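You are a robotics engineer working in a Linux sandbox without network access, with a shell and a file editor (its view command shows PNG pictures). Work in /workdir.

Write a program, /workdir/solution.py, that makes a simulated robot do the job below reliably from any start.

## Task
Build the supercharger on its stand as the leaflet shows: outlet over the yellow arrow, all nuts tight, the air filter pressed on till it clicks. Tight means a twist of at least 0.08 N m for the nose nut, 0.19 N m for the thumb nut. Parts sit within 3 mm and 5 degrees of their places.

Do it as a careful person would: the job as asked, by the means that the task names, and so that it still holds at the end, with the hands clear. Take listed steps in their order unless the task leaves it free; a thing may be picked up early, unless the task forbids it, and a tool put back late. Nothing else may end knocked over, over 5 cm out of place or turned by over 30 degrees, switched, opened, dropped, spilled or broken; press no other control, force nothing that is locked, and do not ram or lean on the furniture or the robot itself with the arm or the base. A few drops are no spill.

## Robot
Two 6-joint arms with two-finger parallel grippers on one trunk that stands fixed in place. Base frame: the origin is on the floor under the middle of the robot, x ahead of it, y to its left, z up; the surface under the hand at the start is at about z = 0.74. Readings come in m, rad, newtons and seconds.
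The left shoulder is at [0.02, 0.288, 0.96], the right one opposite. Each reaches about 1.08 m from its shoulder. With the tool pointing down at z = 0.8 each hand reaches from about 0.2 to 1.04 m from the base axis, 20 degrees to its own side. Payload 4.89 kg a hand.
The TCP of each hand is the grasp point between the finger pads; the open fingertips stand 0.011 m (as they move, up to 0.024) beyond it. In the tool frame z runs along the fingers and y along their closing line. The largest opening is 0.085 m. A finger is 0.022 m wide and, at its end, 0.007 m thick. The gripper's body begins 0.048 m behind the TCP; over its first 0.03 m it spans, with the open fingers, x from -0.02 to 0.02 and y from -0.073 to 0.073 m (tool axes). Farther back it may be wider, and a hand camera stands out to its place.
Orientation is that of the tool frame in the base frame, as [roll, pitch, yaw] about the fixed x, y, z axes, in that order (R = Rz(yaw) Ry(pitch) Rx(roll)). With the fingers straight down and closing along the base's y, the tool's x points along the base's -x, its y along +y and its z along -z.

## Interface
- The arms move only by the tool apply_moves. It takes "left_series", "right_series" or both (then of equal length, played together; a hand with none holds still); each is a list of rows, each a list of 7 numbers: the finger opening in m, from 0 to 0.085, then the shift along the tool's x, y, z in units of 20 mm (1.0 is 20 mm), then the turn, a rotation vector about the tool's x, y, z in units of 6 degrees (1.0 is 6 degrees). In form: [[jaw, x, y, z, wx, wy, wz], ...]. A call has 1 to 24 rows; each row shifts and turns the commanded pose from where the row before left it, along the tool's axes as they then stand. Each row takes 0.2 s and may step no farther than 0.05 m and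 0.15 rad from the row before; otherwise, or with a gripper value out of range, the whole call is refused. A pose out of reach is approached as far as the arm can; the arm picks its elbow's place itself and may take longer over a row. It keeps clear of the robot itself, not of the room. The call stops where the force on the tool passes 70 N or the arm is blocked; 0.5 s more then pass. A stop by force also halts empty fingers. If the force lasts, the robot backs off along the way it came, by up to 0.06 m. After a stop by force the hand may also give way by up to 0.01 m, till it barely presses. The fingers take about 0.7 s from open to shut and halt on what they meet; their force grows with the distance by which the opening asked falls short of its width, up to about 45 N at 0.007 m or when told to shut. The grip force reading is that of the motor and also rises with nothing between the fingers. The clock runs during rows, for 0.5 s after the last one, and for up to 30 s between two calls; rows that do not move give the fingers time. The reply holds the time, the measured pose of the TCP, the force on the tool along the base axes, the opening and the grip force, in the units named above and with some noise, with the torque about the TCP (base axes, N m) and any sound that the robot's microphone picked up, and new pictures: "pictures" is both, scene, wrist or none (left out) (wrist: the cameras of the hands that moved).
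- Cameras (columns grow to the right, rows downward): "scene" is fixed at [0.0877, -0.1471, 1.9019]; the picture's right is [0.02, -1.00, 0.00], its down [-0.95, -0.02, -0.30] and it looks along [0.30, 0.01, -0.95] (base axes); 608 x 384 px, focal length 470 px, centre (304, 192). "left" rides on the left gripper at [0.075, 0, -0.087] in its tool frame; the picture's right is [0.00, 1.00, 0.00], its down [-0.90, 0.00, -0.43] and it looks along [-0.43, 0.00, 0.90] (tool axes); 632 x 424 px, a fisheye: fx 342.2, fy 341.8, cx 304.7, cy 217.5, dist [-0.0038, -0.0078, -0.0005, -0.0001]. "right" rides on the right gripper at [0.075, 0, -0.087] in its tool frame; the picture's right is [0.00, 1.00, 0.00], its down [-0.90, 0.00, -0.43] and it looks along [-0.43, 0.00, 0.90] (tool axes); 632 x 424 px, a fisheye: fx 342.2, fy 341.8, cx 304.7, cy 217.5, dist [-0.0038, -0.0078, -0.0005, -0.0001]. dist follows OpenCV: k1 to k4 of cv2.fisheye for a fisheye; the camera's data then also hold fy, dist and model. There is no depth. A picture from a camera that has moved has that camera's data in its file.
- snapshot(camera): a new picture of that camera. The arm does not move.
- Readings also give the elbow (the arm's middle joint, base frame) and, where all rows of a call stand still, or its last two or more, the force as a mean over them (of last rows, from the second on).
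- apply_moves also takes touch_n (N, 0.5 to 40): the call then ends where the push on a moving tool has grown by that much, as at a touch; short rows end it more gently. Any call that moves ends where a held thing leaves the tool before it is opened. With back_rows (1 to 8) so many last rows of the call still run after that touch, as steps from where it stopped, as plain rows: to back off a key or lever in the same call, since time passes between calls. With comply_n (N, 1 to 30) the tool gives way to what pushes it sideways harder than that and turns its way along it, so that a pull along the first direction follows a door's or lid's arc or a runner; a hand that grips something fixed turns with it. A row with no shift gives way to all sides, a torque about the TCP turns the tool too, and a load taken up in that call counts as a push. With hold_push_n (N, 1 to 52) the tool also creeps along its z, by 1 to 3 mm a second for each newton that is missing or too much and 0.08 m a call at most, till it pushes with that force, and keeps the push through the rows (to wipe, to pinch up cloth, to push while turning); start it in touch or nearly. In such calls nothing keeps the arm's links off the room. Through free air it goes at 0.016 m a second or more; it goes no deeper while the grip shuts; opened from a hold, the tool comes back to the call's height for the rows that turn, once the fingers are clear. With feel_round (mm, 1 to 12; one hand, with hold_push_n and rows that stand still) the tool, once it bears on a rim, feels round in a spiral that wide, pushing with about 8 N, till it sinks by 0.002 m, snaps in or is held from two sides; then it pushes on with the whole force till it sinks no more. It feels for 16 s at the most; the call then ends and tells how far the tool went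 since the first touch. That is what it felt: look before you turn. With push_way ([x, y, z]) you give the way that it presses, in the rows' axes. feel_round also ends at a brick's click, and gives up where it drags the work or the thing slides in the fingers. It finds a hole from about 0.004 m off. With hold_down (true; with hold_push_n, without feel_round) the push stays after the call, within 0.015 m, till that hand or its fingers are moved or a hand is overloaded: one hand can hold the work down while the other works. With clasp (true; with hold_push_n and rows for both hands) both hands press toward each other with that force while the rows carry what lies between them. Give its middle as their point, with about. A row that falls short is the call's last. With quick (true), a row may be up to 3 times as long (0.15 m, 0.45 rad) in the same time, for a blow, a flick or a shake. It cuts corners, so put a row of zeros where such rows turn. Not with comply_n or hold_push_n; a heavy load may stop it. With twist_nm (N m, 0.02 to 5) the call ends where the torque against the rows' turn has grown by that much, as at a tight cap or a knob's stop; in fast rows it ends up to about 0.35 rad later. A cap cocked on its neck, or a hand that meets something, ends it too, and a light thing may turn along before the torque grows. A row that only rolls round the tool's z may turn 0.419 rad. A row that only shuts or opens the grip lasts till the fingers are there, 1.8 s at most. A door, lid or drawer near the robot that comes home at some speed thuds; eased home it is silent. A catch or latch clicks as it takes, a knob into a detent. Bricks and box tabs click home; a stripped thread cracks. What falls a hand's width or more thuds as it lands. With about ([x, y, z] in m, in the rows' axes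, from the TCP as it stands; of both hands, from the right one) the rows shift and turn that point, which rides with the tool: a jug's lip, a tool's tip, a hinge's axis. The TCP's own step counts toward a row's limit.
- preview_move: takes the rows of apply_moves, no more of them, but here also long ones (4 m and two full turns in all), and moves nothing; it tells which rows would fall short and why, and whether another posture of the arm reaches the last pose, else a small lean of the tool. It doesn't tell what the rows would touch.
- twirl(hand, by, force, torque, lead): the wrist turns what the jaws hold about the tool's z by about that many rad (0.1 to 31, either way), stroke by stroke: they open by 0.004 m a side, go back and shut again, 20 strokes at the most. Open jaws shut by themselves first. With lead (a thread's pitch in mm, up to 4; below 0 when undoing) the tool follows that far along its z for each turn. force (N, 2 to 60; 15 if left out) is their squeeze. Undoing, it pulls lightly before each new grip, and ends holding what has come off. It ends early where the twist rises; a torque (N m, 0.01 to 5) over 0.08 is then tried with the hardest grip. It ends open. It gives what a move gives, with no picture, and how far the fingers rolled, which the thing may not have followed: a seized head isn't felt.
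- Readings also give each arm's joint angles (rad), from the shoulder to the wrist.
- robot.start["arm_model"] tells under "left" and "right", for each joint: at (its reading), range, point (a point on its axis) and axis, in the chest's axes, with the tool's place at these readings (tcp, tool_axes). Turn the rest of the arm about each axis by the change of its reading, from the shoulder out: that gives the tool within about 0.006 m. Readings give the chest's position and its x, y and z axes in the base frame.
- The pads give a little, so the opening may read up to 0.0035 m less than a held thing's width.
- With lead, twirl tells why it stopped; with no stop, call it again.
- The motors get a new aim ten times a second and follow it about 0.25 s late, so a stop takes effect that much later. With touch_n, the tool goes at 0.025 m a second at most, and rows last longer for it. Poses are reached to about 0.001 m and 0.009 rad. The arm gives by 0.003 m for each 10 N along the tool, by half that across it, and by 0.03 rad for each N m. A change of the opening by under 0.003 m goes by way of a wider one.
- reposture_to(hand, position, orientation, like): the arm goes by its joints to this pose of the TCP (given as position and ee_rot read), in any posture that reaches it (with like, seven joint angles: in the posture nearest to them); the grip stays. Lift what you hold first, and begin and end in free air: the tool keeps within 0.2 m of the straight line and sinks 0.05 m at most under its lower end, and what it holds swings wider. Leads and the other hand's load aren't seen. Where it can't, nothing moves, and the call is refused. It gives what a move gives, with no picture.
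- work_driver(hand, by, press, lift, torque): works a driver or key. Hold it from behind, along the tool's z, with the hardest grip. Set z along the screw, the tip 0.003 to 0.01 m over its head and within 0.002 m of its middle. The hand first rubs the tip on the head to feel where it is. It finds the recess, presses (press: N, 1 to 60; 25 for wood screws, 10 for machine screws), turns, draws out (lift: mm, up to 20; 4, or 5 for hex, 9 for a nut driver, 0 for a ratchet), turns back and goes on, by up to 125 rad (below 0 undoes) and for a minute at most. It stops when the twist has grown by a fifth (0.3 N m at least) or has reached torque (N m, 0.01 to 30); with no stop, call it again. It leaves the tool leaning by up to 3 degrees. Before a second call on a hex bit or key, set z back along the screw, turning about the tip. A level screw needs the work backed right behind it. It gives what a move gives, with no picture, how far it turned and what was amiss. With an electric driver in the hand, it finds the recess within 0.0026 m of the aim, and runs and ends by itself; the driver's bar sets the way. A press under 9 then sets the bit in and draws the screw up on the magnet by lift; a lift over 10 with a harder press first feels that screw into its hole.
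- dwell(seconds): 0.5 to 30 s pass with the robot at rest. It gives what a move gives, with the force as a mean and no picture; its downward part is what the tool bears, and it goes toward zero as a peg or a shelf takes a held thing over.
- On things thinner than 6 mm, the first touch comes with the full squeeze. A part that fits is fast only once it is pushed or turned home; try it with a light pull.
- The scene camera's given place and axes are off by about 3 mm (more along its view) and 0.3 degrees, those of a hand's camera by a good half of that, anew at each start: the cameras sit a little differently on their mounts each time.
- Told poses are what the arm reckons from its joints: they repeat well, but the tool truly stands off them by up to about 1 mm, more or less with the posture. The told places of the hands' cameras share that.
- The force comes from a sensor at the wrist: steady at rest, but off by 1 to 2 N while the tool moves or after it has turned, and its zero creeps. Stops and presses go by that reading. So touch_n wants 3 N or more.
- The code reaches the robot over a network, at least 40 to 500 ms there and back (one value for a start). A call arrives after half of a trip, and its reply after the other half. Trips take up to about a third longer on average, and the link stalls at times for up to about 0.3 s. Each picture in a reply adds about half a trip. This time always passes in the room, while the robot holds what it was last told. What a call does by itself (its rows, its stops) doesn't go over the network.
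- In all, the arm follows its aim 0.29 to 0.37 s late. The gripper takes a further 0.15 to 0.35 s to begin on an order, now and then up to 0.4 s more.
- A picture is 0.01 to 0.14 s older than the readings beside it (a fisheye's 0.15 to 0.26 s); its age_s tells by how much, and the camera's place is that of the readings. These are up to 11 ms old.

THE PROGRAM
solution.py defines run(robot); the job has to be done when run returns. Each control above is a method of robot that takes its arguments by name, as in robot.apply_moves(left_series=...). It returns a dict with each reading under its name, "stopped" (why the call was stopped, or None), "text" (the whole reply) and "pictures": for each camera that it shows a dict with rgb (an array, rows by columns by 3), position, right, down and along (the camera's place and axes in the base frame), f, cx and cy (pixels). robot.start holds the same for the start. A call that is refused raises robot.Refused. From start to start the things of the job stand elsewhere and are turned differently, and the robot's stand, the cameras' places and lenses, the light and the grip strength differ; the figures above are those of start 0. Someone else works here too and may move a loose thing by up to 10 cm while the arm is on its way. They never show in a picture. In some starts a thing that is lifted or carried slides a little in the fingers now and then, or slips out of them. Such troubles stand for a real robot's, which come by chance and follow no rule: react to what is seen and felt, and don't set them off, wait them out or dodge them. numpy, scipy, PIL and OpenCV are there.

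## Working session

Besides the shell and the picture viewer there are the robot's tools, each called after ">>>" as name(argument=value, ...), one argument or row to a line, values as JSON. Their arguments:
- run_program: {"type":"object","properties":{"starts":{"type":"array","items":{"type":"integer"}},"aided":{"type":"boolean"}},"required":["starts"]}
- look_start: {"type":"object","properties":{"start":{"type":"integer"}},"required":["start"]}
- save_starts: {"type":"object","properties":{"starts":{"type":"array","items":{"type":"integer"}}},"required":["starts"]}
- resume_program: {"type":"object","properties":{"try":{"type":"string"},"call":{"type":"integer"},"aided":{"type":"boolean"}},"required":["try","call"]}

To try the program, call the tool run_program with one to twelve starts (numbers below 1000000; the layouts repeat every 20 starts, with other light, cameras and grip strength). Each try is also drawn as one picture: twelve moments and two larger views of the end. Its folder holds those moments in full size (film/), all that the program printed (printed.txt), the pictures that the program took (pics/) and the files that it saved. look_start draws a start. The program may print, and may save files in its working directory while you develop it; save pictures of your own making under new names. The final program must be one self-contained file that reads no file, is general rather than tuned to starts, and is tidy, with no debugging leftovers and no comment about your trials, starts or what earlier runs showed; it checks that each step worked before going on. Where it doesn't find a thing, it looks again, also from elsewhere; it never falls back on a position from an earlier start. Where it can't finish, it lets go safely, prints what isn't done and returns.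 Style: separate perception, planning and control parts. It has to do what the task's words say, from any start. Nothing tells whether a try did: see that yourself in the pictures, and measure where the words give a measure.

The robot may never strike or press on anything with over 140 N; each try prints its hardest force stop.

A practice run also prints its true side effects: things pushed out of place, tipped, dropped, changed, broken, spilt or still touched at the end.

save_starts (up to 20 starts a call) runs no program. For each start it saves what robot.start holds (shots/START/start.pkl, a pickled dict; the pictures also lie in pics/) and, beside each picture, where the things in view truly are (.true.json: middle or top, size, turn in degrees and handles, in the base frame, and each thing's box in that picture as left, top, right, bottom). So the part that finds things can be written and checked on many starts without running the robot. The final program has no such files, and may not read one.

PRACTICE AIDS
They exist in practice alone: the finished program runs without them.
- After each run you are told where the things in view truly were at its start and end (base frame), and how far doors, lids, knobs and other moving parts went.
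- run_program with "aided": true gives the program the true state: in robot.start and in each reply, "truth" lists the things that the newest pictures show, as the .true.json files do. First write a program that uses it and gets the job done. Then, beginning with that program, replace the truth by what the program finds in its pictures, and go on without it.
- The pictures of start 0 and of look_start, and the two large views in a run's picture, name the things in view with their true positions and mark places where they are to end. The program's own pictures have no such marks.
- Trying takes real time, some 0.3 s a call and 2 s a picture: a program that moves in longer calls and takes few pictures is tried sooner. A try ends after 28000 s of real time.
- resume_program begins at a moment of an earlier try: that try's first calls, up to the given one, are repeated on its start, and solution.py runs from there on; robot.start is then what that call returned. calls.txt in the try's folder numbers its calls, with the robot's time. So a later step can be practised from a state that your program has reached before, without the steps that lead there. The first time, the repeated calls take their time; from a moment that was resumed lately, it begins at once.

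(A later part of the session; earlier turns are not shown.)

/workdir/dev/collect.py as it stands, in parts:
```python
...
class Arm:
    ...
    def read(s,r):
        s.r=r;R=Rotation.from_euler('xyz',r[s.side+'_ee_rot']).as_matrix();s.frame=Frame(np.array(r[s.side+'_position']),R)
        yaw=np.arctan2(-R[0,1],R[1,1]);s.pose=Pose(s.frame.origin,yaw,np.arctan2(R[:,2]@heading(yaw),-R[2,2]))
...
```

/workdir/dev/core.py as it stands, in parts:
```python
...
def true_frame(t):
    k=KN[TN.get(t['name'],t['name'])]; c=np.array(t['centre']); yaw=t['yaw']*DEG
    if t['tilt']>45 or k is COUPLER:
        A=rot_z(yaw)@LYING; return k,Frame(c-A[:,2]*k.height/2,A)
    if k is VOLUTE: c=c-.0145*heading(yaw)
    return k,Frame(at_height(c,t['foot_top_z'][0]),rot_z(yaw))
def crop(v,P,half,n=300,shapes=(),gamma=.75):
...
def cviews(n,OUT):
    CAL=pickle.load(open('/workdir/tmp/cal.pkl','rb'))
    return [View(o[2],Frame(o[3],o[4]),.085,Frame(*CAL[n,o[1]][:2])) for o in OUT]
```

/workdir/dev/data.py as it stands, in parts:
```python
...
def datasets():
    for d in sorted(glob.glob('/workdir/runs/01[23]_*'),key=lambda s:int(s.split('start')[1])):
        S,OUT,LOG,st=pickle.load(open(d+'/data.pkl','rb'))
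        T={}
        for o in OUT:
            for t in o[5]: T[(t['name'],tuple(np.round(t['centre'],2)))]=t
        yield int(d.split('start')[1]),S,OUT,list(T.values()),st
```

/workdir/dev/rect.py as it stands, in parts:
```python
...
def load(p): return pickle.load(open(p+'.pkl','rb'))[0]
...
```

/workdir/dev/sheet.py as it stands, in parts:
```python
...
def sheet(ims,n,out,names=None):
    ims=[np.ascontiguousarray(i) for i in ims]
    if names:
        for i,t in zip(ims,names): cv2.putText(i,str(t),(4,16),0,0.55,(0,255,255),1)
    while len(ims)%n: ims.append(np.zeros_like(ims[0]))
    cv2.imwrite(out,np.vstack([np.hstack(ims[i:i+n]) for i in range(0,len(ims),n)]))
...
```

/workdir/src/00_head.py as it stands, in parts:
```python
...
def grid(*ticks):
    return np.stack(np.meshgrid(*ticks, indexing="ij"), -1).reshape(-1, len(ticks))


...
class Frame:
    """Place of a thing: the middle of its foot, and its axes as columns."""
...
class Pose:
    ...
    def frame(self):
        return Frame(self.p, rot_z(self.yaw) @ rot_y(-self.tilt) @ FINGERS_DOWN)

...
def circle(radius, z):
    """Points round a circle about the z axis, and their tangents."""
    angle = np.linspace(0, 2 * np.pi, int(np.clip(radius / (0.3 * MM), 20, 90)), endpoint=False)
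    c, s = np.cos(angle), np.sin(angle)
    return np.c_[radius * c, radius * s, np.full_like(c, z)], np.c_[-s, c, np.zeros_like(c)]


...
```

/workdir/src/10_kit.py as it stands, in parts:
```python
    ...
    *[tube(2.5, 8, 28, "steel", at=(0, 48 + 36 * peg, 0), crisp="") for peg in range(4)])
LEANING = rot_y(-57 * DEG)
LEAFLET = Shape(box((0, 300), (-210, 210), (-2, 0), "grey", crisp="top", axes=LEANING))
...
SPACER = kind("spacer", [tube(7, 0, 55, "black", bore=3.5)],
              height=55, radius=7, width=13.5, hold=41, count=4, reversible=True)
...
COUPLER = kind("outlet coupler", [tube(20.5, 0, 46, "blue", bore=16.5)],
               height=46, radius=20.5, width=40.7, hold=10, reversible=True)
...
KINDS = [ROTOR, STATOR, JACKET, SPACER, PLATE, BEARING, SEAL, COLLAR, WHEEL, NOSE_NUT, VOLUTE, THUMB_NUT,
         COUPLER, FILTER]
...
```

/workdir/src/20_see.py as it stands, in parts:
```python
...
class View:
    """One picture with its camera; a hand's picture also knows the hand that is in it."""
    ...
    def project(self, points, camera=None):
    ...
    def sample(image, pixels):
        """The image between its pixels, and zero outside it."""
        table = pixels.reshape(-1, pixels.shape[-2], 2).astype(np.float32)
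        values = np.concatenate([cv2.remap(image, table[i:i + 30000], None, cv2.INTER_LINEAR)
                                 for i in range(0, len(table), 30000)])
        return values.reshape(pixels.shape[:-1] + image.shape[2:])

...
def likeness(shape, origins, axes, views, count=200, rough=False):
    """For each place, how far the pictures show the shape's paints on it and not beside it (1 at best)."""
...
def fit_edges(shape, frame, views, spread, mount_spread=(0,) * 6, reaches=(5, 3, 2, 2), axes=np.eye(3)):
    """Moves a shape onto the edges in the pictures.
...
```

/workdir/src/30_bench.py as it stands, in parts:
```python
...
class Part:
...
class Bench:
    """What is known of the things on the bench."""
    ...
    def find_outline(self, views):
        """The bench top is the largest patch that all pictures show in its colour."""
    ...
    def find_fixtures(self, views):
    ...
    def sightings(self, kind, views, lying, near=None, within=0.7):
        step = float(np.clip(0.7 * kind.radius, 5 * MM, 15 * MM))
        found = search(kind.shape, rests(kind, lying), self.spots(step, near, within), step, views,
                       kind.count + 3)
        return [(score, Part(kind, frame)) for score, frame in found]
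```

```bash
cd /workdir && cat dev/collect.py dev/data.py dev/sheet.py tmp/g.py; ls runs shots | head -80; cat shots/0/pics/*scene*.true.json | head -60
```

```text
exec(open('/workdir/src/00_head.py').read()); exec(open('/workdir/src/40_kin.py').read())
import pickle,time
CAM=np.array([.075,0,-.087])
class Arm:
    def __init__(s,robot,side):
        s.robot=robot;s.side=side;s.reach=Reach(robot.start['arm_model'][side],np.array(robot.start['chest position']));s.jaw=.085;s.read(robot.start);s.cmd=s.frame
    def read(s,r):
        s.r=r;R=Rotation.from_euler('xyz',r[s.side+'_ee_rot']).as_matrix();s.frame=Frame(np.array(r[s.side+'_position']),R)
        yaw=np.arctan2(-R[0,1],R[1,1]);s.pose=Pose(s.frame.origin,yaw,np.arctan2(R[:,2]@heading(yaw),-R[2,2]))
    def go(s,b,settle=1,**kw):
        a=s.pose;n=1
        while True:
            fs=[s.cmd]+[s.reach.between(a,b,(i+1)/n,True).frame for i in range(n)]
            st=[f.relative(g) for f,g in zip(fs,fs[1:])]
            rows=[np.r_[s.jaw,q.origin/.02,Rotation.from_matrix(q.axes).as_rotvec()/(6*DEG)] for q in st]
            lim=(.09,.3) if kw.get('quick') else (.048,.145)
            if all(np.linalg.norm(r[1:4])*.02<lim[0] and np.linalg.norm(r[4:])*6*DEG<lim[1] for r in rows): break
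            n+=1
        rows=[r.tolist() for r in rows]+[[s.jaw,0,0,0,0,0,0]]*settle; t=s.r['time_s']
        for i in range(0,len(rows),24): s.read(s.robot.apply_moves(**{s.side+'_series':rows[i:i+24]},**kw))
        s.cmd=fs[-1]; e=s.cmd.relative(s.frame)
        LOG.append((s.side,len(rows),settle,kw,s.r['time_s']-t,s.frame.origin-s.cmd.origin,Rotation.from_matrix(e.axes).as_rotvec(),[v for k,v in s.r.items() if 'reach' in k],s.r['stopped'],s.reach.solve(s.pose),s.r[s.side+'_joint angles']))
    def snap(s,tag):
        r=s.robot.snapshot(camera=s.side); KEYS.update(r.keys()); OUT.append((tag,s.side,r['pictures'][s.side],s.frame.origin,s.frame.axes,r['truth'],time.time()))
        LOG.append((s.side,0,0,{},0,s.frame.origin-s.cmd.origin,Rotation.from_matrix(s.cmd.relative(s.frame).axes).as_rotvec(),[],None,None,None))
def vantage(A,tgt,z,yaw,off=12*DEG):
    for tilt in np.arange(-10,50,5)*DEG:
        a=25.5*DEG+tilt-off; R=Pose(np.zeros(3),yaw,tilt).frame.axes; c=R@CAM
        h=z+c[2]-tgt[2]; P=Pose(at_height(tgt-heading(yaw)*h*np.tan(a)-c,z),yaw,tilt)
        if A.reach.allows(P): return P
LOG=[];OUT=[];KEYS=set()
def run(robot):
    A={k:Arm(robot,k) for k in ('left','right')}
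    S=np.array([t for t in robot.start['truth'] if t['name']=='rotor'][0]['centre'])+[-.085,-.165,0];S[2]=.74
    for k,sg in (('right',-1),('left',1)): A[k].go(Pose(np.array([.40,sg*.50,1.12]),0))
    for k,sg in (('right',-1),('left',1)):
        a=A[k]
        for j,d in enumerate([(.15,.30*sg,0),(-.13,.26*sg,0)]):
            a.go(vantage(a,S+d,1.06,0.),quick=(k=='left')); a.snap('survey')
        b=a.reach.solve(Pose(at_height(S,.93),0))[0]; y0=np.round((b-np.pi/4)/(np.pi/2))*np.pi/2+np.pi/4
        a.go(vantage(a,S,1.06,y0),quick=(k=='left')); a.snap('high')
        for dy in (0,-2.1,2.1):
            a.go(Pose(at_height(S,.93),b+dy),settle=2 if k=='left' else 0,quick=(k=='left')); a.snap('cal')
        a.go(Pose(at_height(S,.96),b),quick=True)
        a.go(Pose(np.array([.40,sg*.50,1.12]),0))
    print(KEYS)
    pickle.dump((S,OUT,LOG,{k:v for k,v in robot.start.items()}),open('data.pkl','wb'))
import pickle,glob,numpy as np
def datasets():
    for d in sorted(glob.glob('/workdir/runs/01[23]_*'),key=lambda s:int(s.split('start')[1])):
        S,OUT,LOG,st=pickle.load(open(d+'/data.pkl','rb'))
        T={}
        for o in OUT:
            for t in o[5]: T[(t['name'],tuple(np.round(t['centre'],2)))]=t
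        yield int(d.split('start')[1]),S,OUT,list(T.values()),st
import sys,pickle,cv2,numpy as np
def sheet(ims,n,out,names=None):
    ims=[np.ascontiguousarray(i) for i in ims]
    if names:
        for i,t in zip(ims,names): cv2.putText(i,str(t),(4,16),0,0.55,(0,255,255),1)
    while len(ims)%n: ims.append(np.zeros_like(ims[0]))
    cv2.imwrite(out,np.vstack([np.hstack(ims[i:i+n]) for i in range(0,len(ims),n)]))
if __name__=='__main__':
    d=sys.argv[1]; n=int(sys.argv[2]); names=sys.argv[3:]
    ims=[]
    for k in names:
        try: ims.append(pickle.load(open(f'{d}/{k}.pkl','rb'))[0]['rgb'][:,:,::-1])
        except FileNotFoundError: ims.append(cv2.imread(f'{d}/pics/{k}.png'))
    sheet(ims,n,'/workdir/tmp/a.png',names)
exec(open("dev/core.py").read())
# per-primitive residual analysis: for each rim, fit dr and dz from misses
def prim_report(items):
    acc={}
    for sh,f,v in items:
        eye=f.to_local(v.eye); allp,_=sh.edges(eye); tree=cKDTree(allp)
        for si,s in enumerate(sh.solids):
            for ei,(p,t) in enumerate(s.edges(s.frame.to_local(eye))):
                P=s.frame.to_world(p); ok=tree.query(P)[0]<1e-7
                if ok.sum()<2: continue
                if isinstance(s,Tube):
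                    key=('r%.1f'%(np.hypot(*p[0,:2])*1e3),'z%.1f'%(p[:,2].mean()*1e3),'side' if abs(t[0,2])>.5 else 'rim')
                    rad=unit(p*[1,1,0])
                elif isinstance(s,Ball): key=('ball',); rad=unit(p)
                else:
                    if abs(t[0,2])>.5: continue
                    mid=s.bounds.mean(0); key=('box',str((np.ptp(s.bounds,axis=0)*1e3).round()),'hi' if p[0,2]>mid[2] else 'lo'); rad=unit((p.mean(0)-mid)*[1,1,0])*np.ones_like(p)
                A=f.axes@s.frame.axes; W=f.to_world(P[ok])
                shown,px,nn,miss=trace_edges(v,v.camera,W,t[ok]@A.T,2.5)
                a=((v.project(W+rad[ok]@A.T*1e-3)-px)*nn).sum(1); b=((v.project(W+A[:,2]*1e-3)-px)*nn).sum(1)
                acc.setdefault(key,[]).append(np.c_[a,b,miss][shown])
    for k,r in acc.items():
        r=np.vstack(r); g=np.isfinite(r[:,2])
        if g.sum()<10: continue
        x=least_squares(lambda x:np.r_[r[g,:2]@x-r[g,2],x*.3],[0,0],loss='cauchy',f_scale=.4); e=x.fun[:-2]
        print('  ',*k,'n',len(r),'found %.2f'%g.mean(),'dr,dz',x.x,'mad %.2f'%np.median(abs(e)))
if __name__=='__main__':
    items=[];M=[];CAL={}
    for n,S,OUT,T,st in datasets():
        V=dviews(OUT)
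        for side,vs in (('right',V[2:6]),('left',V[8:12])):
            fit=fit_edges(STAND,Frame(S),vs,[.005,.005,1e-4,0,0,.05],[.002]*3+[.003]*3,reaches=(8,5,3,2,2))
            M.append(np.r_[fit.mount.origin,Rotation.from_matrix(fit.mount.axes).as_rotvec(),fit.frame.origin-S,fit.frame.yaw]*1e3); CAL[n,side]=(fit.mount.origin,fit.mount.axes,fit.frame.origin)
            items+=[(STAND,fit.frame,View(v.picture,v.tool,.085,fit.mount)) for v in vs[1:]]
    print(np.mean(M,0),np.std(M,0)); prim_report(items); pickle.dump(CAL,open('tmp/cal.pkl','wb'))
    tip=fingertip(.0853)/MM
    PADS=Shape(*[box((-11,11),(sg*42.6,sg*49.6),(tip-20,tip),'black',crisp='top') for sg in (-1,1)])
    ims=[];E=[]
    for i in range(0,48,3):
        vs=[it[2] for it in items[i:i+3]]; e=[]
        for v in vs:
            f=fit_edges(PADS,v.tool,[v],[.002,.002,0,0,0,0],axes=v.tool.axes); e.append(v.tool.to_local(f.frame.origin)[:2]*1e3)
        E.append(np.median(e,0))
        if i<12: ims+=[crop(v,v.tool.to_world([0,sg*.045,0]),.025,300,[(PADS,v.tool)],gamma=.5) for sg in (-1,1)]
    print(np.array(E).T,np.mean(E,0),np.std(E,0)); sheet(ims,4,'tmp/a.png')
    if 0:sheet([crop(items[i][2],items[i][1].origin+[0,0,.03],.135,900,[items[i][:2]]) for i in (19,31)],2,'tmp/a.png')
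runs:
002_start2
003_start0
004_start0
005_start0
006_start0
007_start0
008_start0
009_start0
010_start0
012_start19
013_start0
013_start14
013_start15
013_start18
013_start2
013_start6
013_start9

shots:
0
1
10
11
12
13
14
15
16
17
18
19
2
3
4
5
6
7
8
9
{"time_s": 0.0, "things": [{"name": "rotor", "centre": [0.625, 0.065, 0.822], "size": [0.024, 0.024, 0.144], "yaw": -90.0, "tilt": 0, "foot_top_z": [0.75, 0.894], "box": [217, 103, 230, 130]}, {"name": "stator", "centre": [0.559, 0.045, 0.765], "size": [0.048, 0.048, 0.05], "yaw": -83.0, "tilt": 0, "foot_top_z": [0.74, 0.79], "box": [222, 139, 242, 163]}, {"name": "cooling jacket", "centre": [0.378, 0.038, 0.769], "size": [0.058, 0.058, 0.058], "yaw": -128.0, "tilt": 0, "foot_top_z": [0.74, 0.798], "box": [215, 204, 242, 232]}, {"name": "long spacer", "centre": [0.345, 0.116, 0.767], "size": [0.014, 0.014, 0.055], "yaw": -9.0, "tilt": 0, "foot_top_z": [0.74, 0.795], "box": [191, 225, 202, 235]}, {"name": "long spacer", "centre": [0.644, -0.063, 0.767], "size": [0.014, 0.014, 0.055], "yaw": 67.0, "tilt": 0, "foot_top_z": [0.74, 0.795], "box": [272, 115, 278, 128]}, {"name": "long spacer", "centre": [0.713, 0.185, 0.767], "size": [0.014, 0.014, 0.055], "yaw": 77.0, "tilt": 0, "foot_top_z": [0.74, 0.795], "box": [179, 89, 189, 104]}, {"name": "long spacer", "centre": [0.652, -0.169, 0.767], "size": [0.014, 0.014, 0.055], "yaw": -32.0, "tilt": 0, "foot_top_z": [0.74, 0.795], "box": [312, 113, 318, 127]}, {"name": "back plate", "centre": [0.506, 0.22, 0.749], "size": [0.162, 0.162, 0.018], "yaw": -40.0, "tilt": 0, "foot_top_z": [0.74, 0.758], "box": [140, 148, 188, 194]}, {"name": "sealed bearing", "centre": [0.318, 0.185, 0.746], "size": [0.026, 0.026, 0.012], "yaw": -165.0, "tilt": 0, "foot_top_z": [0.74, 0.752], "box": [164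, 236, 175, 248]}, {"name": "seal ring", "centre": [0.477, -0.266, 0.748], "size": [0.058, 0.058, 0.016], "yaw": 110.0, "tilt": 0, "foot_top_z": [0.74, 0.756], "box": [340, 175, 363, 198]}, {"name": "shaft collar", "centre": [0.407, -0.04, 0.745], "size": [0.017, 0.017, 0.01], "yaw": 133.0, "tilt": 0, "foot_top_z": [0.74, 0.75], "box": [258, 207, 265, 214]}, {"name": "compressor wheel", "centre": [0.351, -0.184, 0.753], "size": [0.06, 0.06, 0.026], "yaw": 76.0, "tilt": 0, "foot_top_z": [0.74, 0.766], "box": [306, 222, 330, 246]}, {"name": "volute", "centre": [0.617, -0.467, 0.775], "size": [0.191, 0.16, 0.07], "yaw": 86.0, "tilt": 0, "foot_top_z": [0.74, 0.81], "box": [391, 107, 446, 168]}, {"name": "outlet coupler", "centre": [0.39, -0.26, 0.763], "size": [0.041, 0.041, 0.046], "yaw": 90.0, "tilt": 90, "foot_top_z": [0.743, 0.784], "box": [339, 209, 359, 226]}, {"name": "nose nut", "centre": [0.362, -0.349, 0.75], "size": [0.018, 0.018, 0.02], "yaw": 134.0, "tilt": 0, "foot_top_z": [0.74, 0.76], "box": [380, 227, 388, 235]}, {"name": "thumb nut", "centre": [0.421, -0.346, 0.748], "size": [0.025, 0.025, 0.017], "yaw": -38.0, "tilt": 0, "foot_top_z": [0.74, 0.757], "box": [377, 202, 388, 213]}]}
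```

View /workdir/start0/pics/000_scene.png

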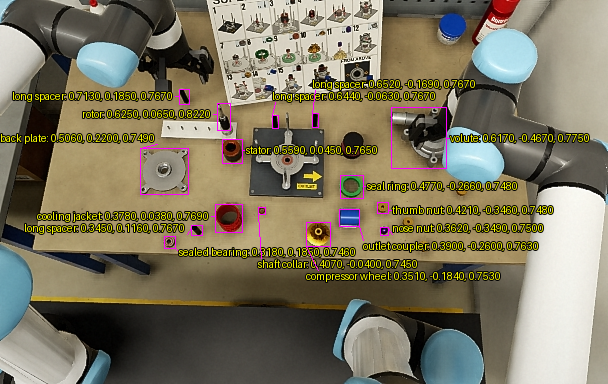

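```bash
cd /workdir && sed -i 's/LEANING = rot_y(-57 \* DEG)/LEANING = rot_y(-63 * DEG)/' src/10_kit.py && cat > tmp/s.py <<'EOF'
exec(open("dev/core.py").read())
want=[int(a) for a in sys.argv[1:]]
for n,S,OUT,T,st in datasets():
    if want and n not in want: continue
    V=cviews(n,OUT); vs=[V[i] for i in (0,1,2,6,7,8)]
    B=Bench(Frame(S)); t0=time.time(); B.find_outline(vs); B.find_fixtures(vs)
    print('start',n,'fixtures %.1fs'%(time.time()-t0))
    TF=[true_frame(t) for t in T]
    for k in KINDS[1:]:
        t0=time.time()
        for lying in ([True] if k is COUPLER else [False,True] if k is SPACER else [False]):
            out=[]
            for sc,p in B.sightings(k,vs,lying):
                d=[(np.linalg.norm(Part(kk,f).middle-p.middle),kk.name) for kk,f in TF]; e,nm=min(d)
                same=[x for x,y in d if y==k.name]
                out.append('%.2f'%sc+('[%.1f]'%(min(same)*1e3) if same and min(same)<.012 else '(%s)'%nm[:6] if e<.04 else '(?)'))
            print('  ',k.name[:10],'L' if lying else '',*out,'%.1fs'%(time.time()-t0))
EOF
python3 tmp/s.py 0 2
```

```text
start 0 fixtures 4.9s
   stator  0.34[1.0] 0.20(?) 0.4s
   cooling ja  0.65[1.1] 0.47(?) 0.27(coolin) 0.13(?) 0.4s
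   spacer  0.69[2.2] 0.65[2.0] 0.58[3.7] 0.55(?) 0.44[2.9] 0.43(?) 0.41(?) 0.7s
   spacer L 0.74(?) 0.70(?) 0.43(spacer) 0.38(?) 0.38(?) 0.34(spacer) 0.32(spacer) 3.9s
   back plate  0.68[2.4] 0.54(volute) 0.30(?) 0.24(?) 1.1s
   bearing  0.80[1.8] 0.17(?) 0.09(?) 0.08(?) 0.6s
   seal ring  0.90[0.7] 0.21(?) 0.2s
   shaft coll  0.53(?) 0.45[1.6] 0.35(?) 0.32(?) 0.4s
   compressor  0.50[2.7] 0.32(?) 0.28(?) 0.21(?) 0.3s
   nose nut  0.73[1.7] 0.2s
   volute  0.48(back p) 0.39[10.9] 0.35(back p) 0.29(volute) 1.8s
   thumb nut  0.91(?) 0.89(?) 0.88[0.9] 0.84(?) 0.59(?) 0.55(?) 0.44(?) 0.3s
   outlet cou L 0.76[0.5] 0.63(?) 0.60(?) 0.51(?) 1.1s
   air filter  0.44(?) 0.20(coolin) 0.4s
start 2 fixtures 4.8s
   stator  0.33[1.0] 0.12(?) 0.2s
   cooling ja  0.65[2.4] 0.51(?) 0.30(?) 0.27(?) 0.3s
   spacer  0.53[3.2] 0.51[3.4] 0.45(?) 0.42(?) 0.40[2.6] 0.34(spacer) 0.28(?) 0.8s
   spacer L 0.64[1.4] 0.62[2.1] 0.42(spacer) 0.42(?) 0.36(spacer) 0.34(?) 0.32(spacer) 4.5s
   back plate  0.83[4.0] 0.45(volute) 0.35(?) 0.31(?) 1.8s
   bearing  0.90[1.9] 0.29(?) 0.24(?) 0.22(?) 0.7s
   seal ring  0.87[0.4] 0.23(?) 0.2s
   shaft coll  0.70(?) 0.53[1.7] 0.52(?) 0.46(?) 0.6s
   compressor  0.45[2.7] 0.32(?) 0.28(?) 0.21(?) 0.3s
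   nose nut  0.69[1.8] 0.2s
   volute  0.50(back p) 0.39(back p) 0.34(volute) 0.26(?) 2.4s
   thumb nut  0.92(?) 0.87(?) 0.81(?) 0.75[0.9] 0.62(?) 0.58(?) 0.43(?) 0.6s
   outlet cou L 0.75[3.7] 0.73(?) 0.67(?) 0.67(?) 1.3s
   air filter  0.50(?) 0.22(coolin) 0.09(?) 0.4s
```

```bash
cd /workdir && cat > tmp/s2.py <<'EOF'
exec(open("dev/core.py").read())
want=[int(a) for a in sys.argv[1:]]
def ortho(vs,S,z=.745,res=.0012):
    g=grid(S[0]+np.arange(.5,-.3,-res),S[1]+np.arange(.68,-.68,-res),[z]).reshape(len(np.arange(.5,-.3,-res)),-1,3)
    best=np.zeros(g.shape[:2])-1; im=np.zeros(g.shape,np.uint8)
    for v in vs:
        px=v.project(g); w=v.sample(v.clear,px)/np.linalg.norm(g-v.eye,axis=-1); c=v.sample(v.picture['rgb'],px)
        m=w>best; im[m]=c[m]; best[m]=w[m]
    return im[:,:,::-1].copy(),lambda p:(int((S[1]+.68-p[1])/res),int((S[0]+.5-p[0])/res))
if __name__=='__main__':
  for n,S,OUT,T,st in datasets():
    if want and n not in want: continue
    V=cviews(n,OUT); vs=[V[i] for i in (0,1,2,6,7,8)]
    B=Bench(Frame(S)); t0=time.time(); B.find_outline(vs); B.find_fixtures(vs)
    TF=[true_frame(t) for t in T]; im,uv=ortho(vs,S)
    for k in KINDS[1:]:
        for lying in ([True] if k is COUPLER else [False,True] if k is SPACER else [False]):
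            for sc,p in B.sightings(k,vs,lying):
                if sc>.3:
                    cv2.circle(im,uv(p.middle),2,(0,0,255),-1); cv2.putText(im,k.name.split()[-1][:3]+'L'*lying+'%d'%(sc*100),tuple(np.add(uv(p.middle),(3,12*lying))),0,.4,(0,255,255),1)
    cv2.imwrite('tmp/a.png',im)
EOF
python3 tmp/s2.py 0
```

```text
(no output)
```

View /workdir/tmp/a.png

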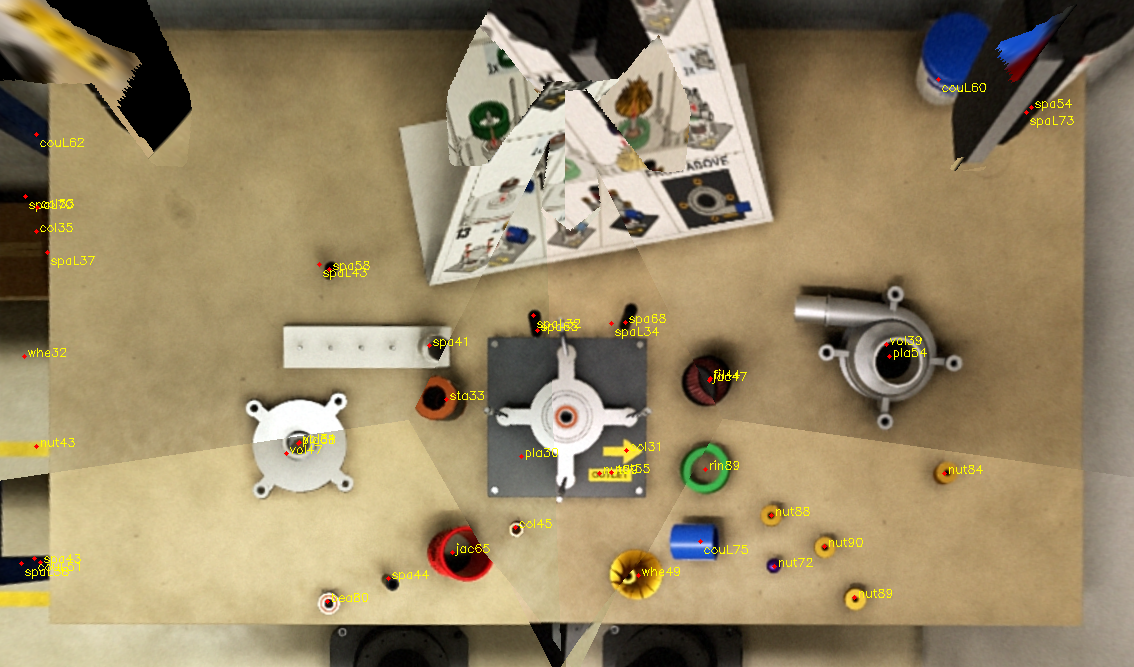

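```bash
cd /workdir && for d in runs/00[4-9]_start0 runs/010_start0; do echo $d $(ls $d | grep pkl | sed 's/.pkl//' | tr '\n' ' '); done; python3 - <<'EOF'
import pickle
p=pickle.load(open('/workdir/runs/006_start0/plate_pre.pkl','rb')); print([ (k,type(v)) for k,v in p[0].items()],p[1:])
EOF
cat dev/exp.py
```

```text
runs/004_start0 bear0 collar0 cpl0 cpl1 filt0 jack0 nut0 plate0 plate1 rotor0 seal0 spacer0 stand0 stand1 stand2 stand3 stator0 vol0 vol1 vol2 wheel0 wheel1
runs/005_start0 fing0 fing30 fing58 fing85 jacket_done jacket_grip jacket_in jacket_over jacket_pre rotor_done rotor_grip rotor_in rotor_over rotor_pre stator_done stator_grip stator_in stator_over stator_pre
runs/006_start0 bear_done bear_grip bear_in bear_over bear_pre collar_done collar_grip collar_in collar_over collar_pre nose_grip nose_over nose_pre plate_done plate_grip plate_in plate_over plate_pre seal_done seal_grip seal_in seal_over seal_pre sp0_done sp0_grip sp0_in sp0_over sp0_pre sp1_done sp1_grip sp1_in sp1_over sp1_pre sp2_done sp2_grip sp2_in sp2_over sp2_pre sp3_done sp3_grip sp3_in sp3_over sp3_pre wheel_done wheel_grip wheel_in wheel_over wheel_pre
runs/007_start0 collar_done collar_grip collar_in collar_over collar_pre nose_grip nose_over nose_pre nose_tw1 nose_tw2 nose_tw3 wheel_done wheel_grip wheel_in wheel_over wheel_pre
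runs/008_start0 collar_done collar_grip collar_in collar_over collar_pre nose_grip nose_over nose_pre nose_tw2 outlet1 outlet2 th2 th_grip th_over th_pre vol_done vol_grip vol_in vol_over vol_pre wheel_done wheel_grip wheel_in wheel_over wheel_pre
runs/009_start0 cpl_done cpl_grip cpl_in cpl_over cpl_pre filt_done filt_grip filt_in filt_over filt_pre
runs/010_start0 cpl_done cpl_grip cpl_in cpl_over cpl_pre filt_done filt_grip filt_in filt_over filt_pre th_grip th_over th_pre vol_done vol_grip vol_in vol_over vol_pre
[('position', <class 'numpy.ndarray'>), ('right', <class 'numpy.ndarray'>), ('down', <class 'numpy.ndarray'>), ('along', <class 'numpy.ndarray'>), ('f', <class 'float'>), ('cx', <class 'float'>), ('cy', <class 'float'>), ('fy', <class 'float'>), ('dist', <class 'numpy.ndarray'>), ('model', <class 'str'>), ('age_s', <class 'float'>), ('rgb', <class 'numpy.ndarray'>)] (array([0.5043, 0.2203, 0.7951]), array([[-0.99588684, -0.09049965,  0.00438294],
       [-0.09046766,  0.99587467,  0.0070179 ],
       [-0.00499998,  0.00659252, -0.99996577]]))
from lib import *
def ext(w): return np.sqrt(.05715**2-(w/2-.0049)**2)-.04304+.0102
def st(A,tag): print("%-14s t%.0f p%s F%s T%s o%.4f g%.0f"%(tag,A.r["time_s"],A.p,A.r.get(A.name+"_mean force",A.F),A.T,A.opening,A.grip),(A.r["stopped"] or "")[30:75],[ (k,v) for k,v in A.r.items() if k not in A.robot.start and "allow" not in k and "mean" not in k and "stopped in" not in k] or "")
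def truth(A,name,i=0):
    return [t for t in A.robot.snapshot(camera='scene')['truth'] if t['name']==name]
def travel(A,p,R,z=0.99,**kw):
    return A.play(A.rows([([A.p[0],A.p[1],max(z,A.p[2])],None),([p[0],p[1],max(z,p[2])],R),(p,R)])+[[A.jaw,0,0,0,0,0,0]],**kw)
def pick(A,name,xy,tipz,w,yaw,top,R=None,sq=0.01,off=np.zeros(3)):
    R=down(np.radians(yaw)) if R is None else R
    A.jaw=min(.085,w+.02)
    p=np.array([xy[0],xy[1],tipz+ext(w)])+off
    travel(A,[p[0],p[1],max(top+.035,p[2]+.02)],R); A.snap(name+'_pre')
    A.go(p,R,step=.01,settle=1); A.go(p,R,settle=1); st(A,name+' at')
    A.setjaw(max(0,w-sq)); st(A,name+' grip'); A.snap(name+'_grip')
    A.go(p+[0,0,.04],R,step=.01); st(A,name+' up')
    return p[2]
def lower(A,name,xy,z0,z1,R,touch=6,step=.002):
    travel(A,[xy[0],xy[1],z0],R,z=max(z0,.99)); A.go([xy[0],xy[1],z0],R,settle=3); st(A,name+' over'); A.snap(name+'_over')
    A.go([xy[0],xy[1],z1],R,step=step,touch_n=touch); st(A,name+' down')
def release(A,name,w,up=.99,more=.012):
    A.snap(name+'_in')
    A.setjaw(min(.085,w+more)); st(A,name+' open')
    A.go([A.p[0],A.p[1],up],None,step=.03,settle=1); A.snap(name+'_done')
def tr(A,n): print([(t['centre'],t['yaw'],t['tilt'],t['foot_top_z']) for t in truth(A,n)][:1])
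def tw(A,tag,**k):
    r=A.robot.twirl(hand=A.name,**k); A.upd(r); st(A,tag); A.jaw=A.opening
def roll(A,ang,step=.41,pre=[],post=[],**kw):
    n=int(np.ceil(abs(ang)/step)); return A.play(pre+[[A.jaw,0,0,0,0,0,float(ang/n/np.radians(6))]]*n+post,**kw)
```

```bash
cd /workdir && cat > tmp/t.py <<'EOF'
exec(open("dev/core.py").read())
exec(open("tmp/g.py").read().split("if __name__")[0].split("\n",1)[1])
CAL=pickle.load(open('tmp/cal.pkl','rb'))
T0={t['name']+str(i):true_frame(t) for n,S,OUT,T,st in datasets() if n==0 for i,t in enumerate(T)}
def cu(run,name,op):
    pic,p,R=pickle.load(open(f'runs/{run}_start0/{name}.pkl','rb')); best=None
    for side in ('left','right'): pass
    import json
    calls=open(f'runs/{run}_start0/calls.txt').read()
    return pic,Frame(p,R)
SIDE={}
def cview(run,name,op,side): 
    pic,tool=cu(run,name,op); return View(pic,tool,op,Frame(*CAL[0,side][:2]))
L=[('005','rotor',ROTOR,'left'),('005','stator',STATOR,'left'),('005','jacket',JACKET,'left'),('006','sp0',SPACER,'left'),('006','plate',PLATE,'left'),('006','bear',BEARING,'left'),
   ('006','seal',SEAL,'right'),('006','collar',COLLAR,'left'),('006','wheel',WHEEL,'right'),('006','nose',NOSE_NUT,'right'),('008','vol',VOLUTE,'right'),('008','th',THUMB_NUT,'right'),('010','cpl',COUPLER,'right'),('010','filt',FILTER,'right')]
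def start_frame(k,tool):
    if k is FILTER: return Frame(np.array([.5825,-.271,.74]))
    c=[f for kk,f in T0.values() if kk is k]; return min(c,key=lambda f:gap(f.origin,tool.origin))
if __name__=='__main__':
    ims=[];names=[]
    for run,nm,k,side in L:
        if sys.argv[1:] and nm not in sys.argv[1:]: continue
        v=cview(run,nm+'_pre',min(.085,k.width+.02),side); f=start_frame(k,v.tool)
        fit=fit_edges(k.shape,f,[v],[.003,.003,0,0,0,.05*(k.symmetry>0 or k is COUPLER)],reaches=(6,4,2,2))
        print(nm,'gap %.1f'%(gap(f.origin,v.tool.origin)*1e3),(fit.frame.origin-f.origin)*1e3,'sup %.2f'%fit.support,'like %.2f'%likeness(k.shape,fit.frame.origin[None],fit.frame.axes,[v])[0])
        ims.append(crop(v,Part(k,fit.frame).middle,max(k.radius,k.height/2)*1.35,380 if not sys.argv[1:] else 600,[(k.shape,fit.frame)])); names.append(nm)
    sheet(ims,4 if not sys.argv[1:] else 2,'tmp/a.png',names)
EOF
python3 tmp/t.py
```

```text
rotor gap 2.4 [-0.63 -0.04  0.  ] sup 0.72 like 0.29
stator gap 1.0 [-0.58 -0.1   0.  ] sup 0.70 like 0.21
jacket gap 0.4 [-0.84 -0.2   0.  ] sup 0.82 like 0.40
sp0 gap 1.1 [ 0.09 -0.16  0.  ] sup 0.89 like 0.29
plate gap 1.7 [0.18 0.4  0.  ] sup 0.75 like 0.68
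bear gap 1.0 [ 0.11 -0.03  0.  ] sup 0.63 like 0.40
seal gap 1.1 [ 1.05 -2.43  0.  ] sup 0.77 like 0.89
collar gap 1.6 [-0.35  0.3   0.  ] sup 0.94 like 0.95
wheel gap 0.4 [-0.71  0.6   0.  ] sup 0.84 like 0.53
nose gap 0.4 [0.59 0.04 0.  ] sup 0.88 like 0.84
vol gap 0.8 [-0.24  0.12  0.  ] sup 0.82 like 0.51
th gap 0.9 [-0.29  0.76  0.  ] sup 0.73 like 0.77
cpl gap 120.6 [-1.6  0.6  0. ] sup 0.90 like 0.74
filt gap 162.3 [1.86 3.09 0.  ] sup 0.87 like 0.14
```

View /workdir/tmp/a.png

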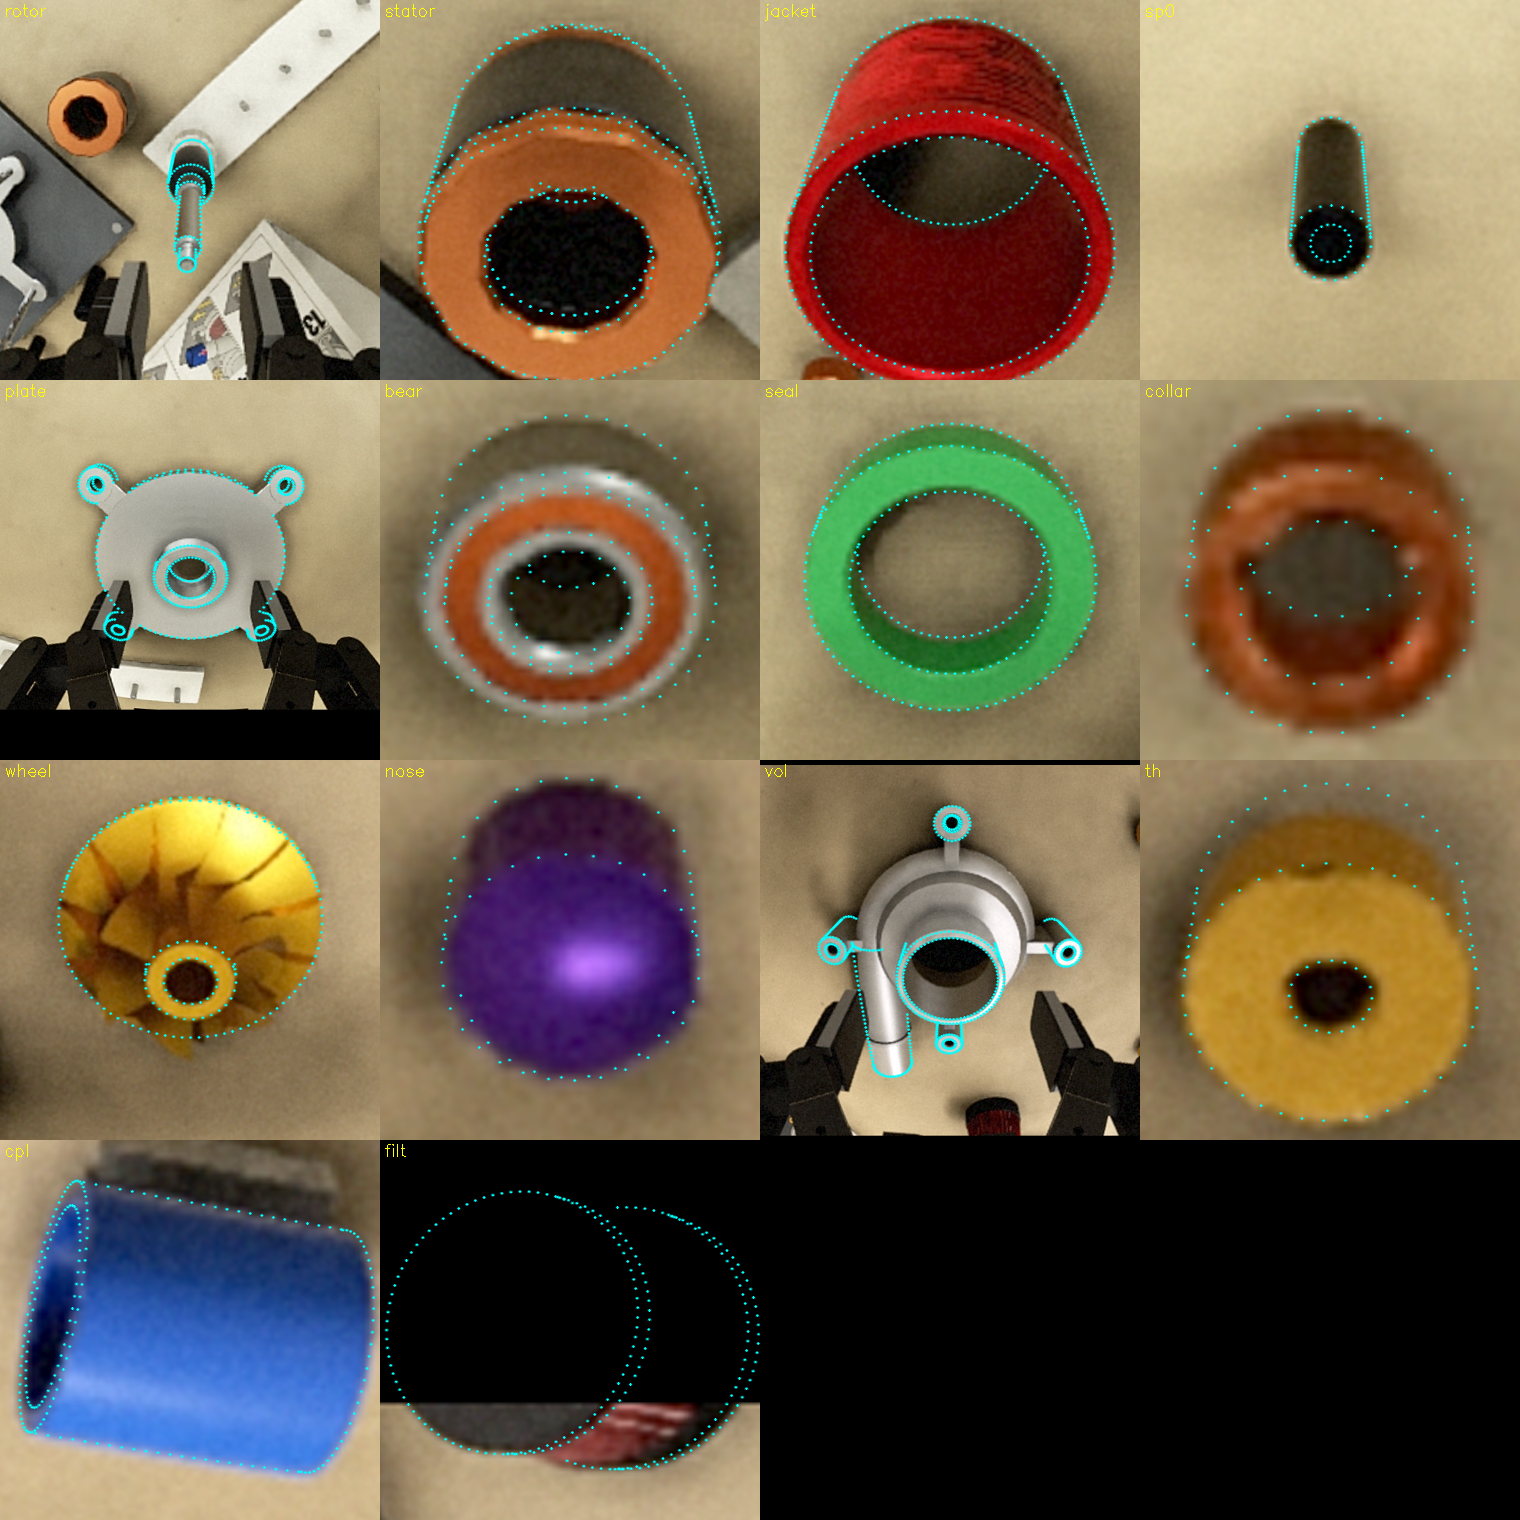

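```bash
cd /workdir && cat > tmp/t2.py <<'EOF'
exec(open("tmp/t.py").read().split("if __name__")[0])
ims=[];names=[]
for run,nm,k,side in [('004','filt0',FILTER,'right'),('009','filt_pre',FILTER,'right'),('009','filt_grip',FILTER,'right'),('009','cpl_pre',COUPLER,'right'),('004','vol0',VOLUTE,'right'),('004','vol1',VOLUTE,'right'),('004','vol2',VOLUTE,'right'),('004','nut0',THUMB_NUT,'right'),('004','wheel1',WHEEL,'right')]:
    v=cview(run,nm,.085,side); f=start_frame(k,v.tool)
    fit=fit_edges(k.shape,f,[v],[.003,.003,0,0,0,.05*(k.symmetry>0 or k is COUPLER)],reaches=(6,4,2,2))
    print(nm,'gap %.1f'%(gap(f.origin,v.tool.origin)*1e3),(fit.frame.origin-f.origin)*1e3,'sup %.2f'%fit.support,'like %.2f'%likeness(k.shape,fit.frame.origin[None],fit.frame.axes,[v])[0])
    ims.append(crop(v,Part(k,fit.frame).middle,max(k.radius,k.height/2)*1.45,440,[(k.shape,fit.frame)])); names.append(nm)
sheet(ims,3,'tmp/a.png',names)
EOF
python3 tmp/t2.py
```

```text
Traceback (most recent call last):
  File "/workdir/tmp/t2.py", line 1, in <module>
    exec(open("tmp/t.py").read().split("if __name__")[0])
    ~~~~^^^^^^^^^^^^^^^^^^^^^^^^^^^^^^^^^^^^^^^^^^^^^^^^^
  File "<string>", line 2
    exec(open("tmp/g.py").read().split("
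                                       ^
SyntaxError: unterminated string literal (detected at line 2)
```

View /workdir/tmp/a.png

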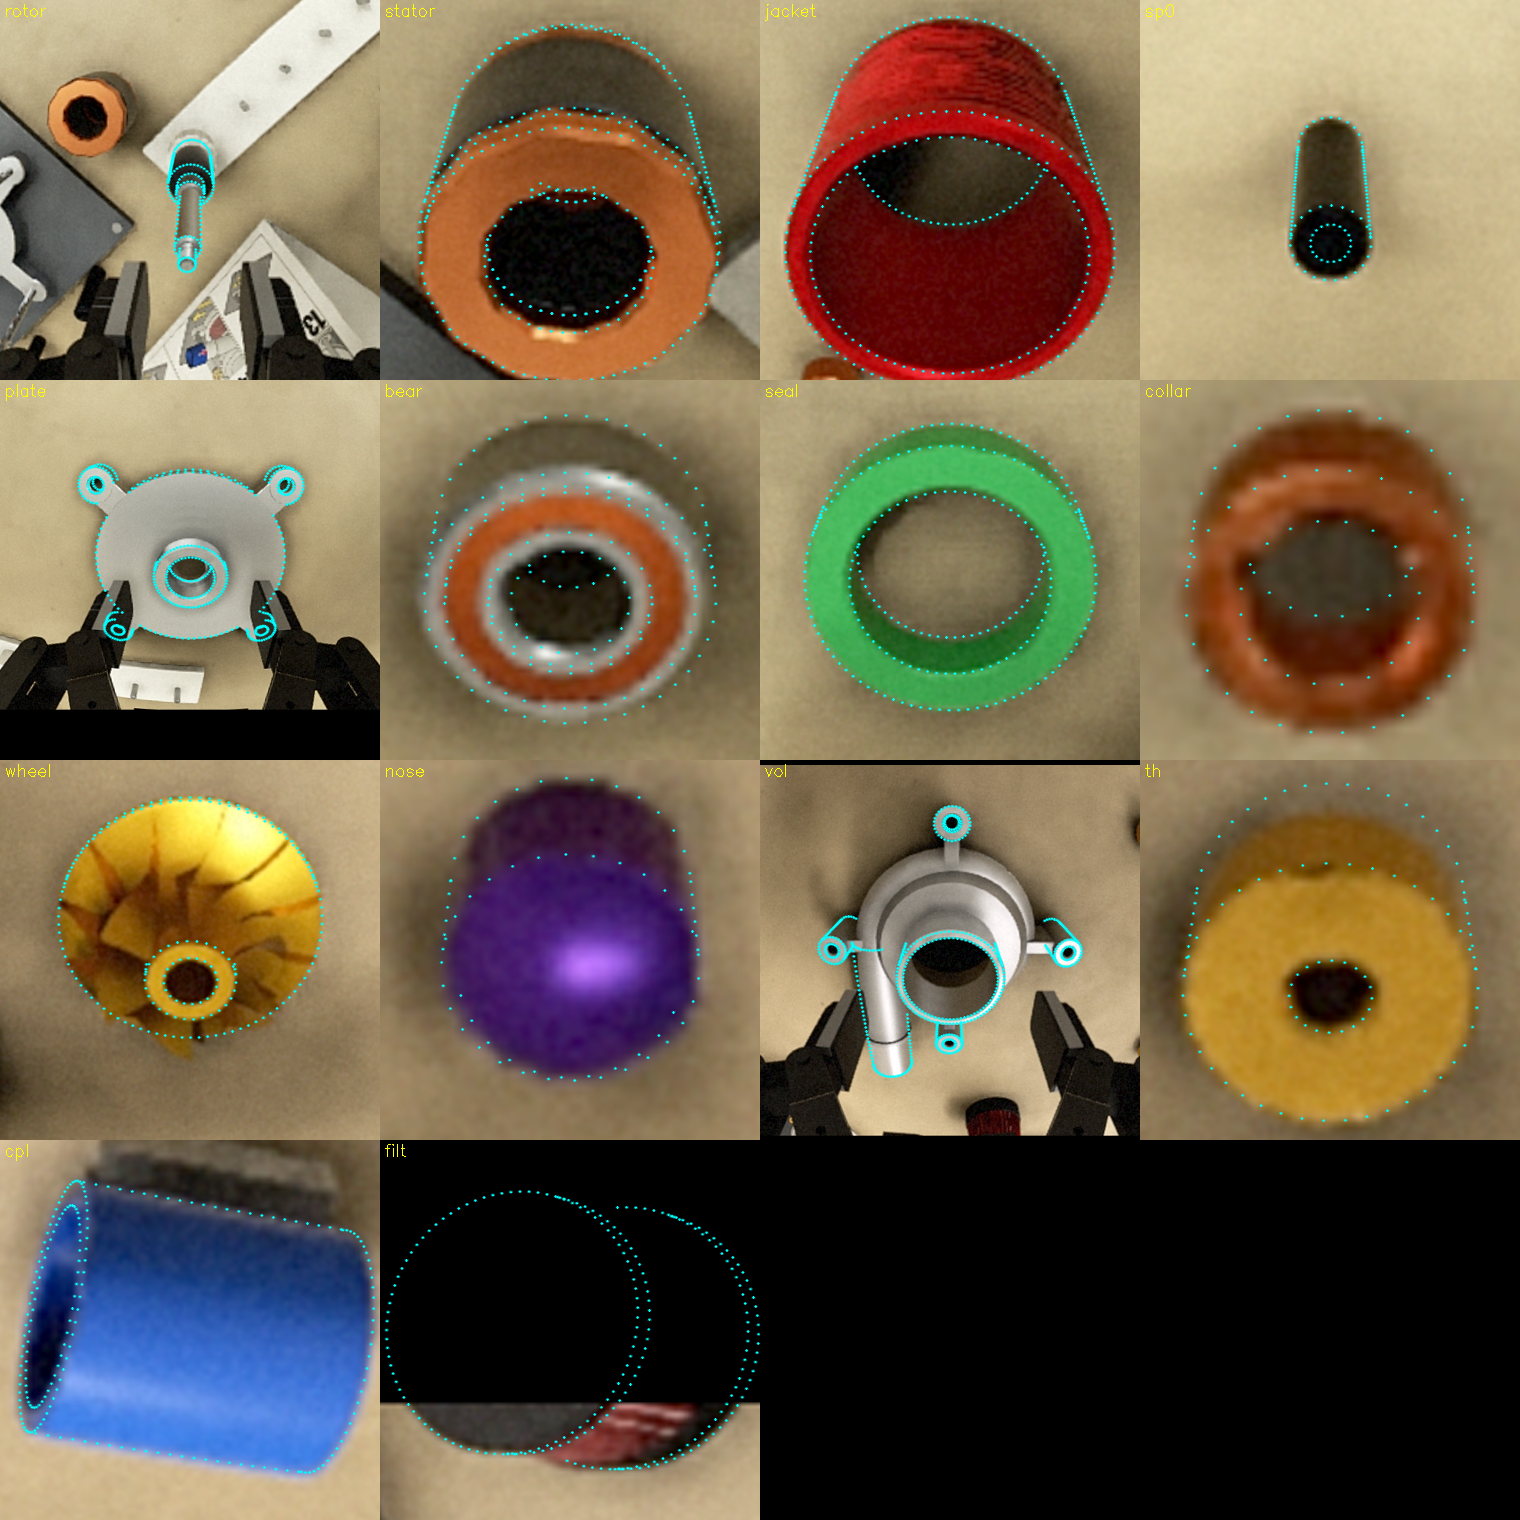

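```bash
cd /workdir && python3 - <<'EOF'
g=open('tmp/g.py').read(); pr=g.split("if __name__")[0].split("\n",1)[1]
t=open('tmp/t.py').read(); tt=t.split("\nif __name__")[0].split("\n",2)[2]
open('dev/core.py','a').write(pr)
open('dev/closeups.py','w').write(tt)
EOF
sed -i '1s/.*/exec(open("dev\/core.py").read()); exec(open("dev\/closeups.py").read())/' tmp/t2.py; rm tmp/a.png; python3 tmp/t2.py
```

```text
filt0 gap 30.4 [ 0.19 -0.08  0.  ] sup 0.46 like 0.31
filt_pre gap 1.1 [0.15 1.59 0.  ] sup 0.48 like 0.48
filt_grip gap 0.2 [0.52 0.25 0.  ] sup 0.54 like 0.44
cpl_pre gap 22.8 [-0.52  1.21  0.  ] sup 0.76 like 0.85
vol0 gap 47.3 [-0.47  0.05  0.  ] sup 0.78 like 0.36
vol1 gap 86.2 [-0.75 -0.46  0.  ] sup 0.73 like 0.25
vol2 gap 59.6 [-0.33 -1.15  0.  ] sup 0.68 like 0.27
nut0 gap 31.9 [-0.13  1.    0.  ] sup 0.72 like 0.74
wheel1 gap 23.0 [-0.83  1.04  0.  ] sup 0.81 like 0.54
```

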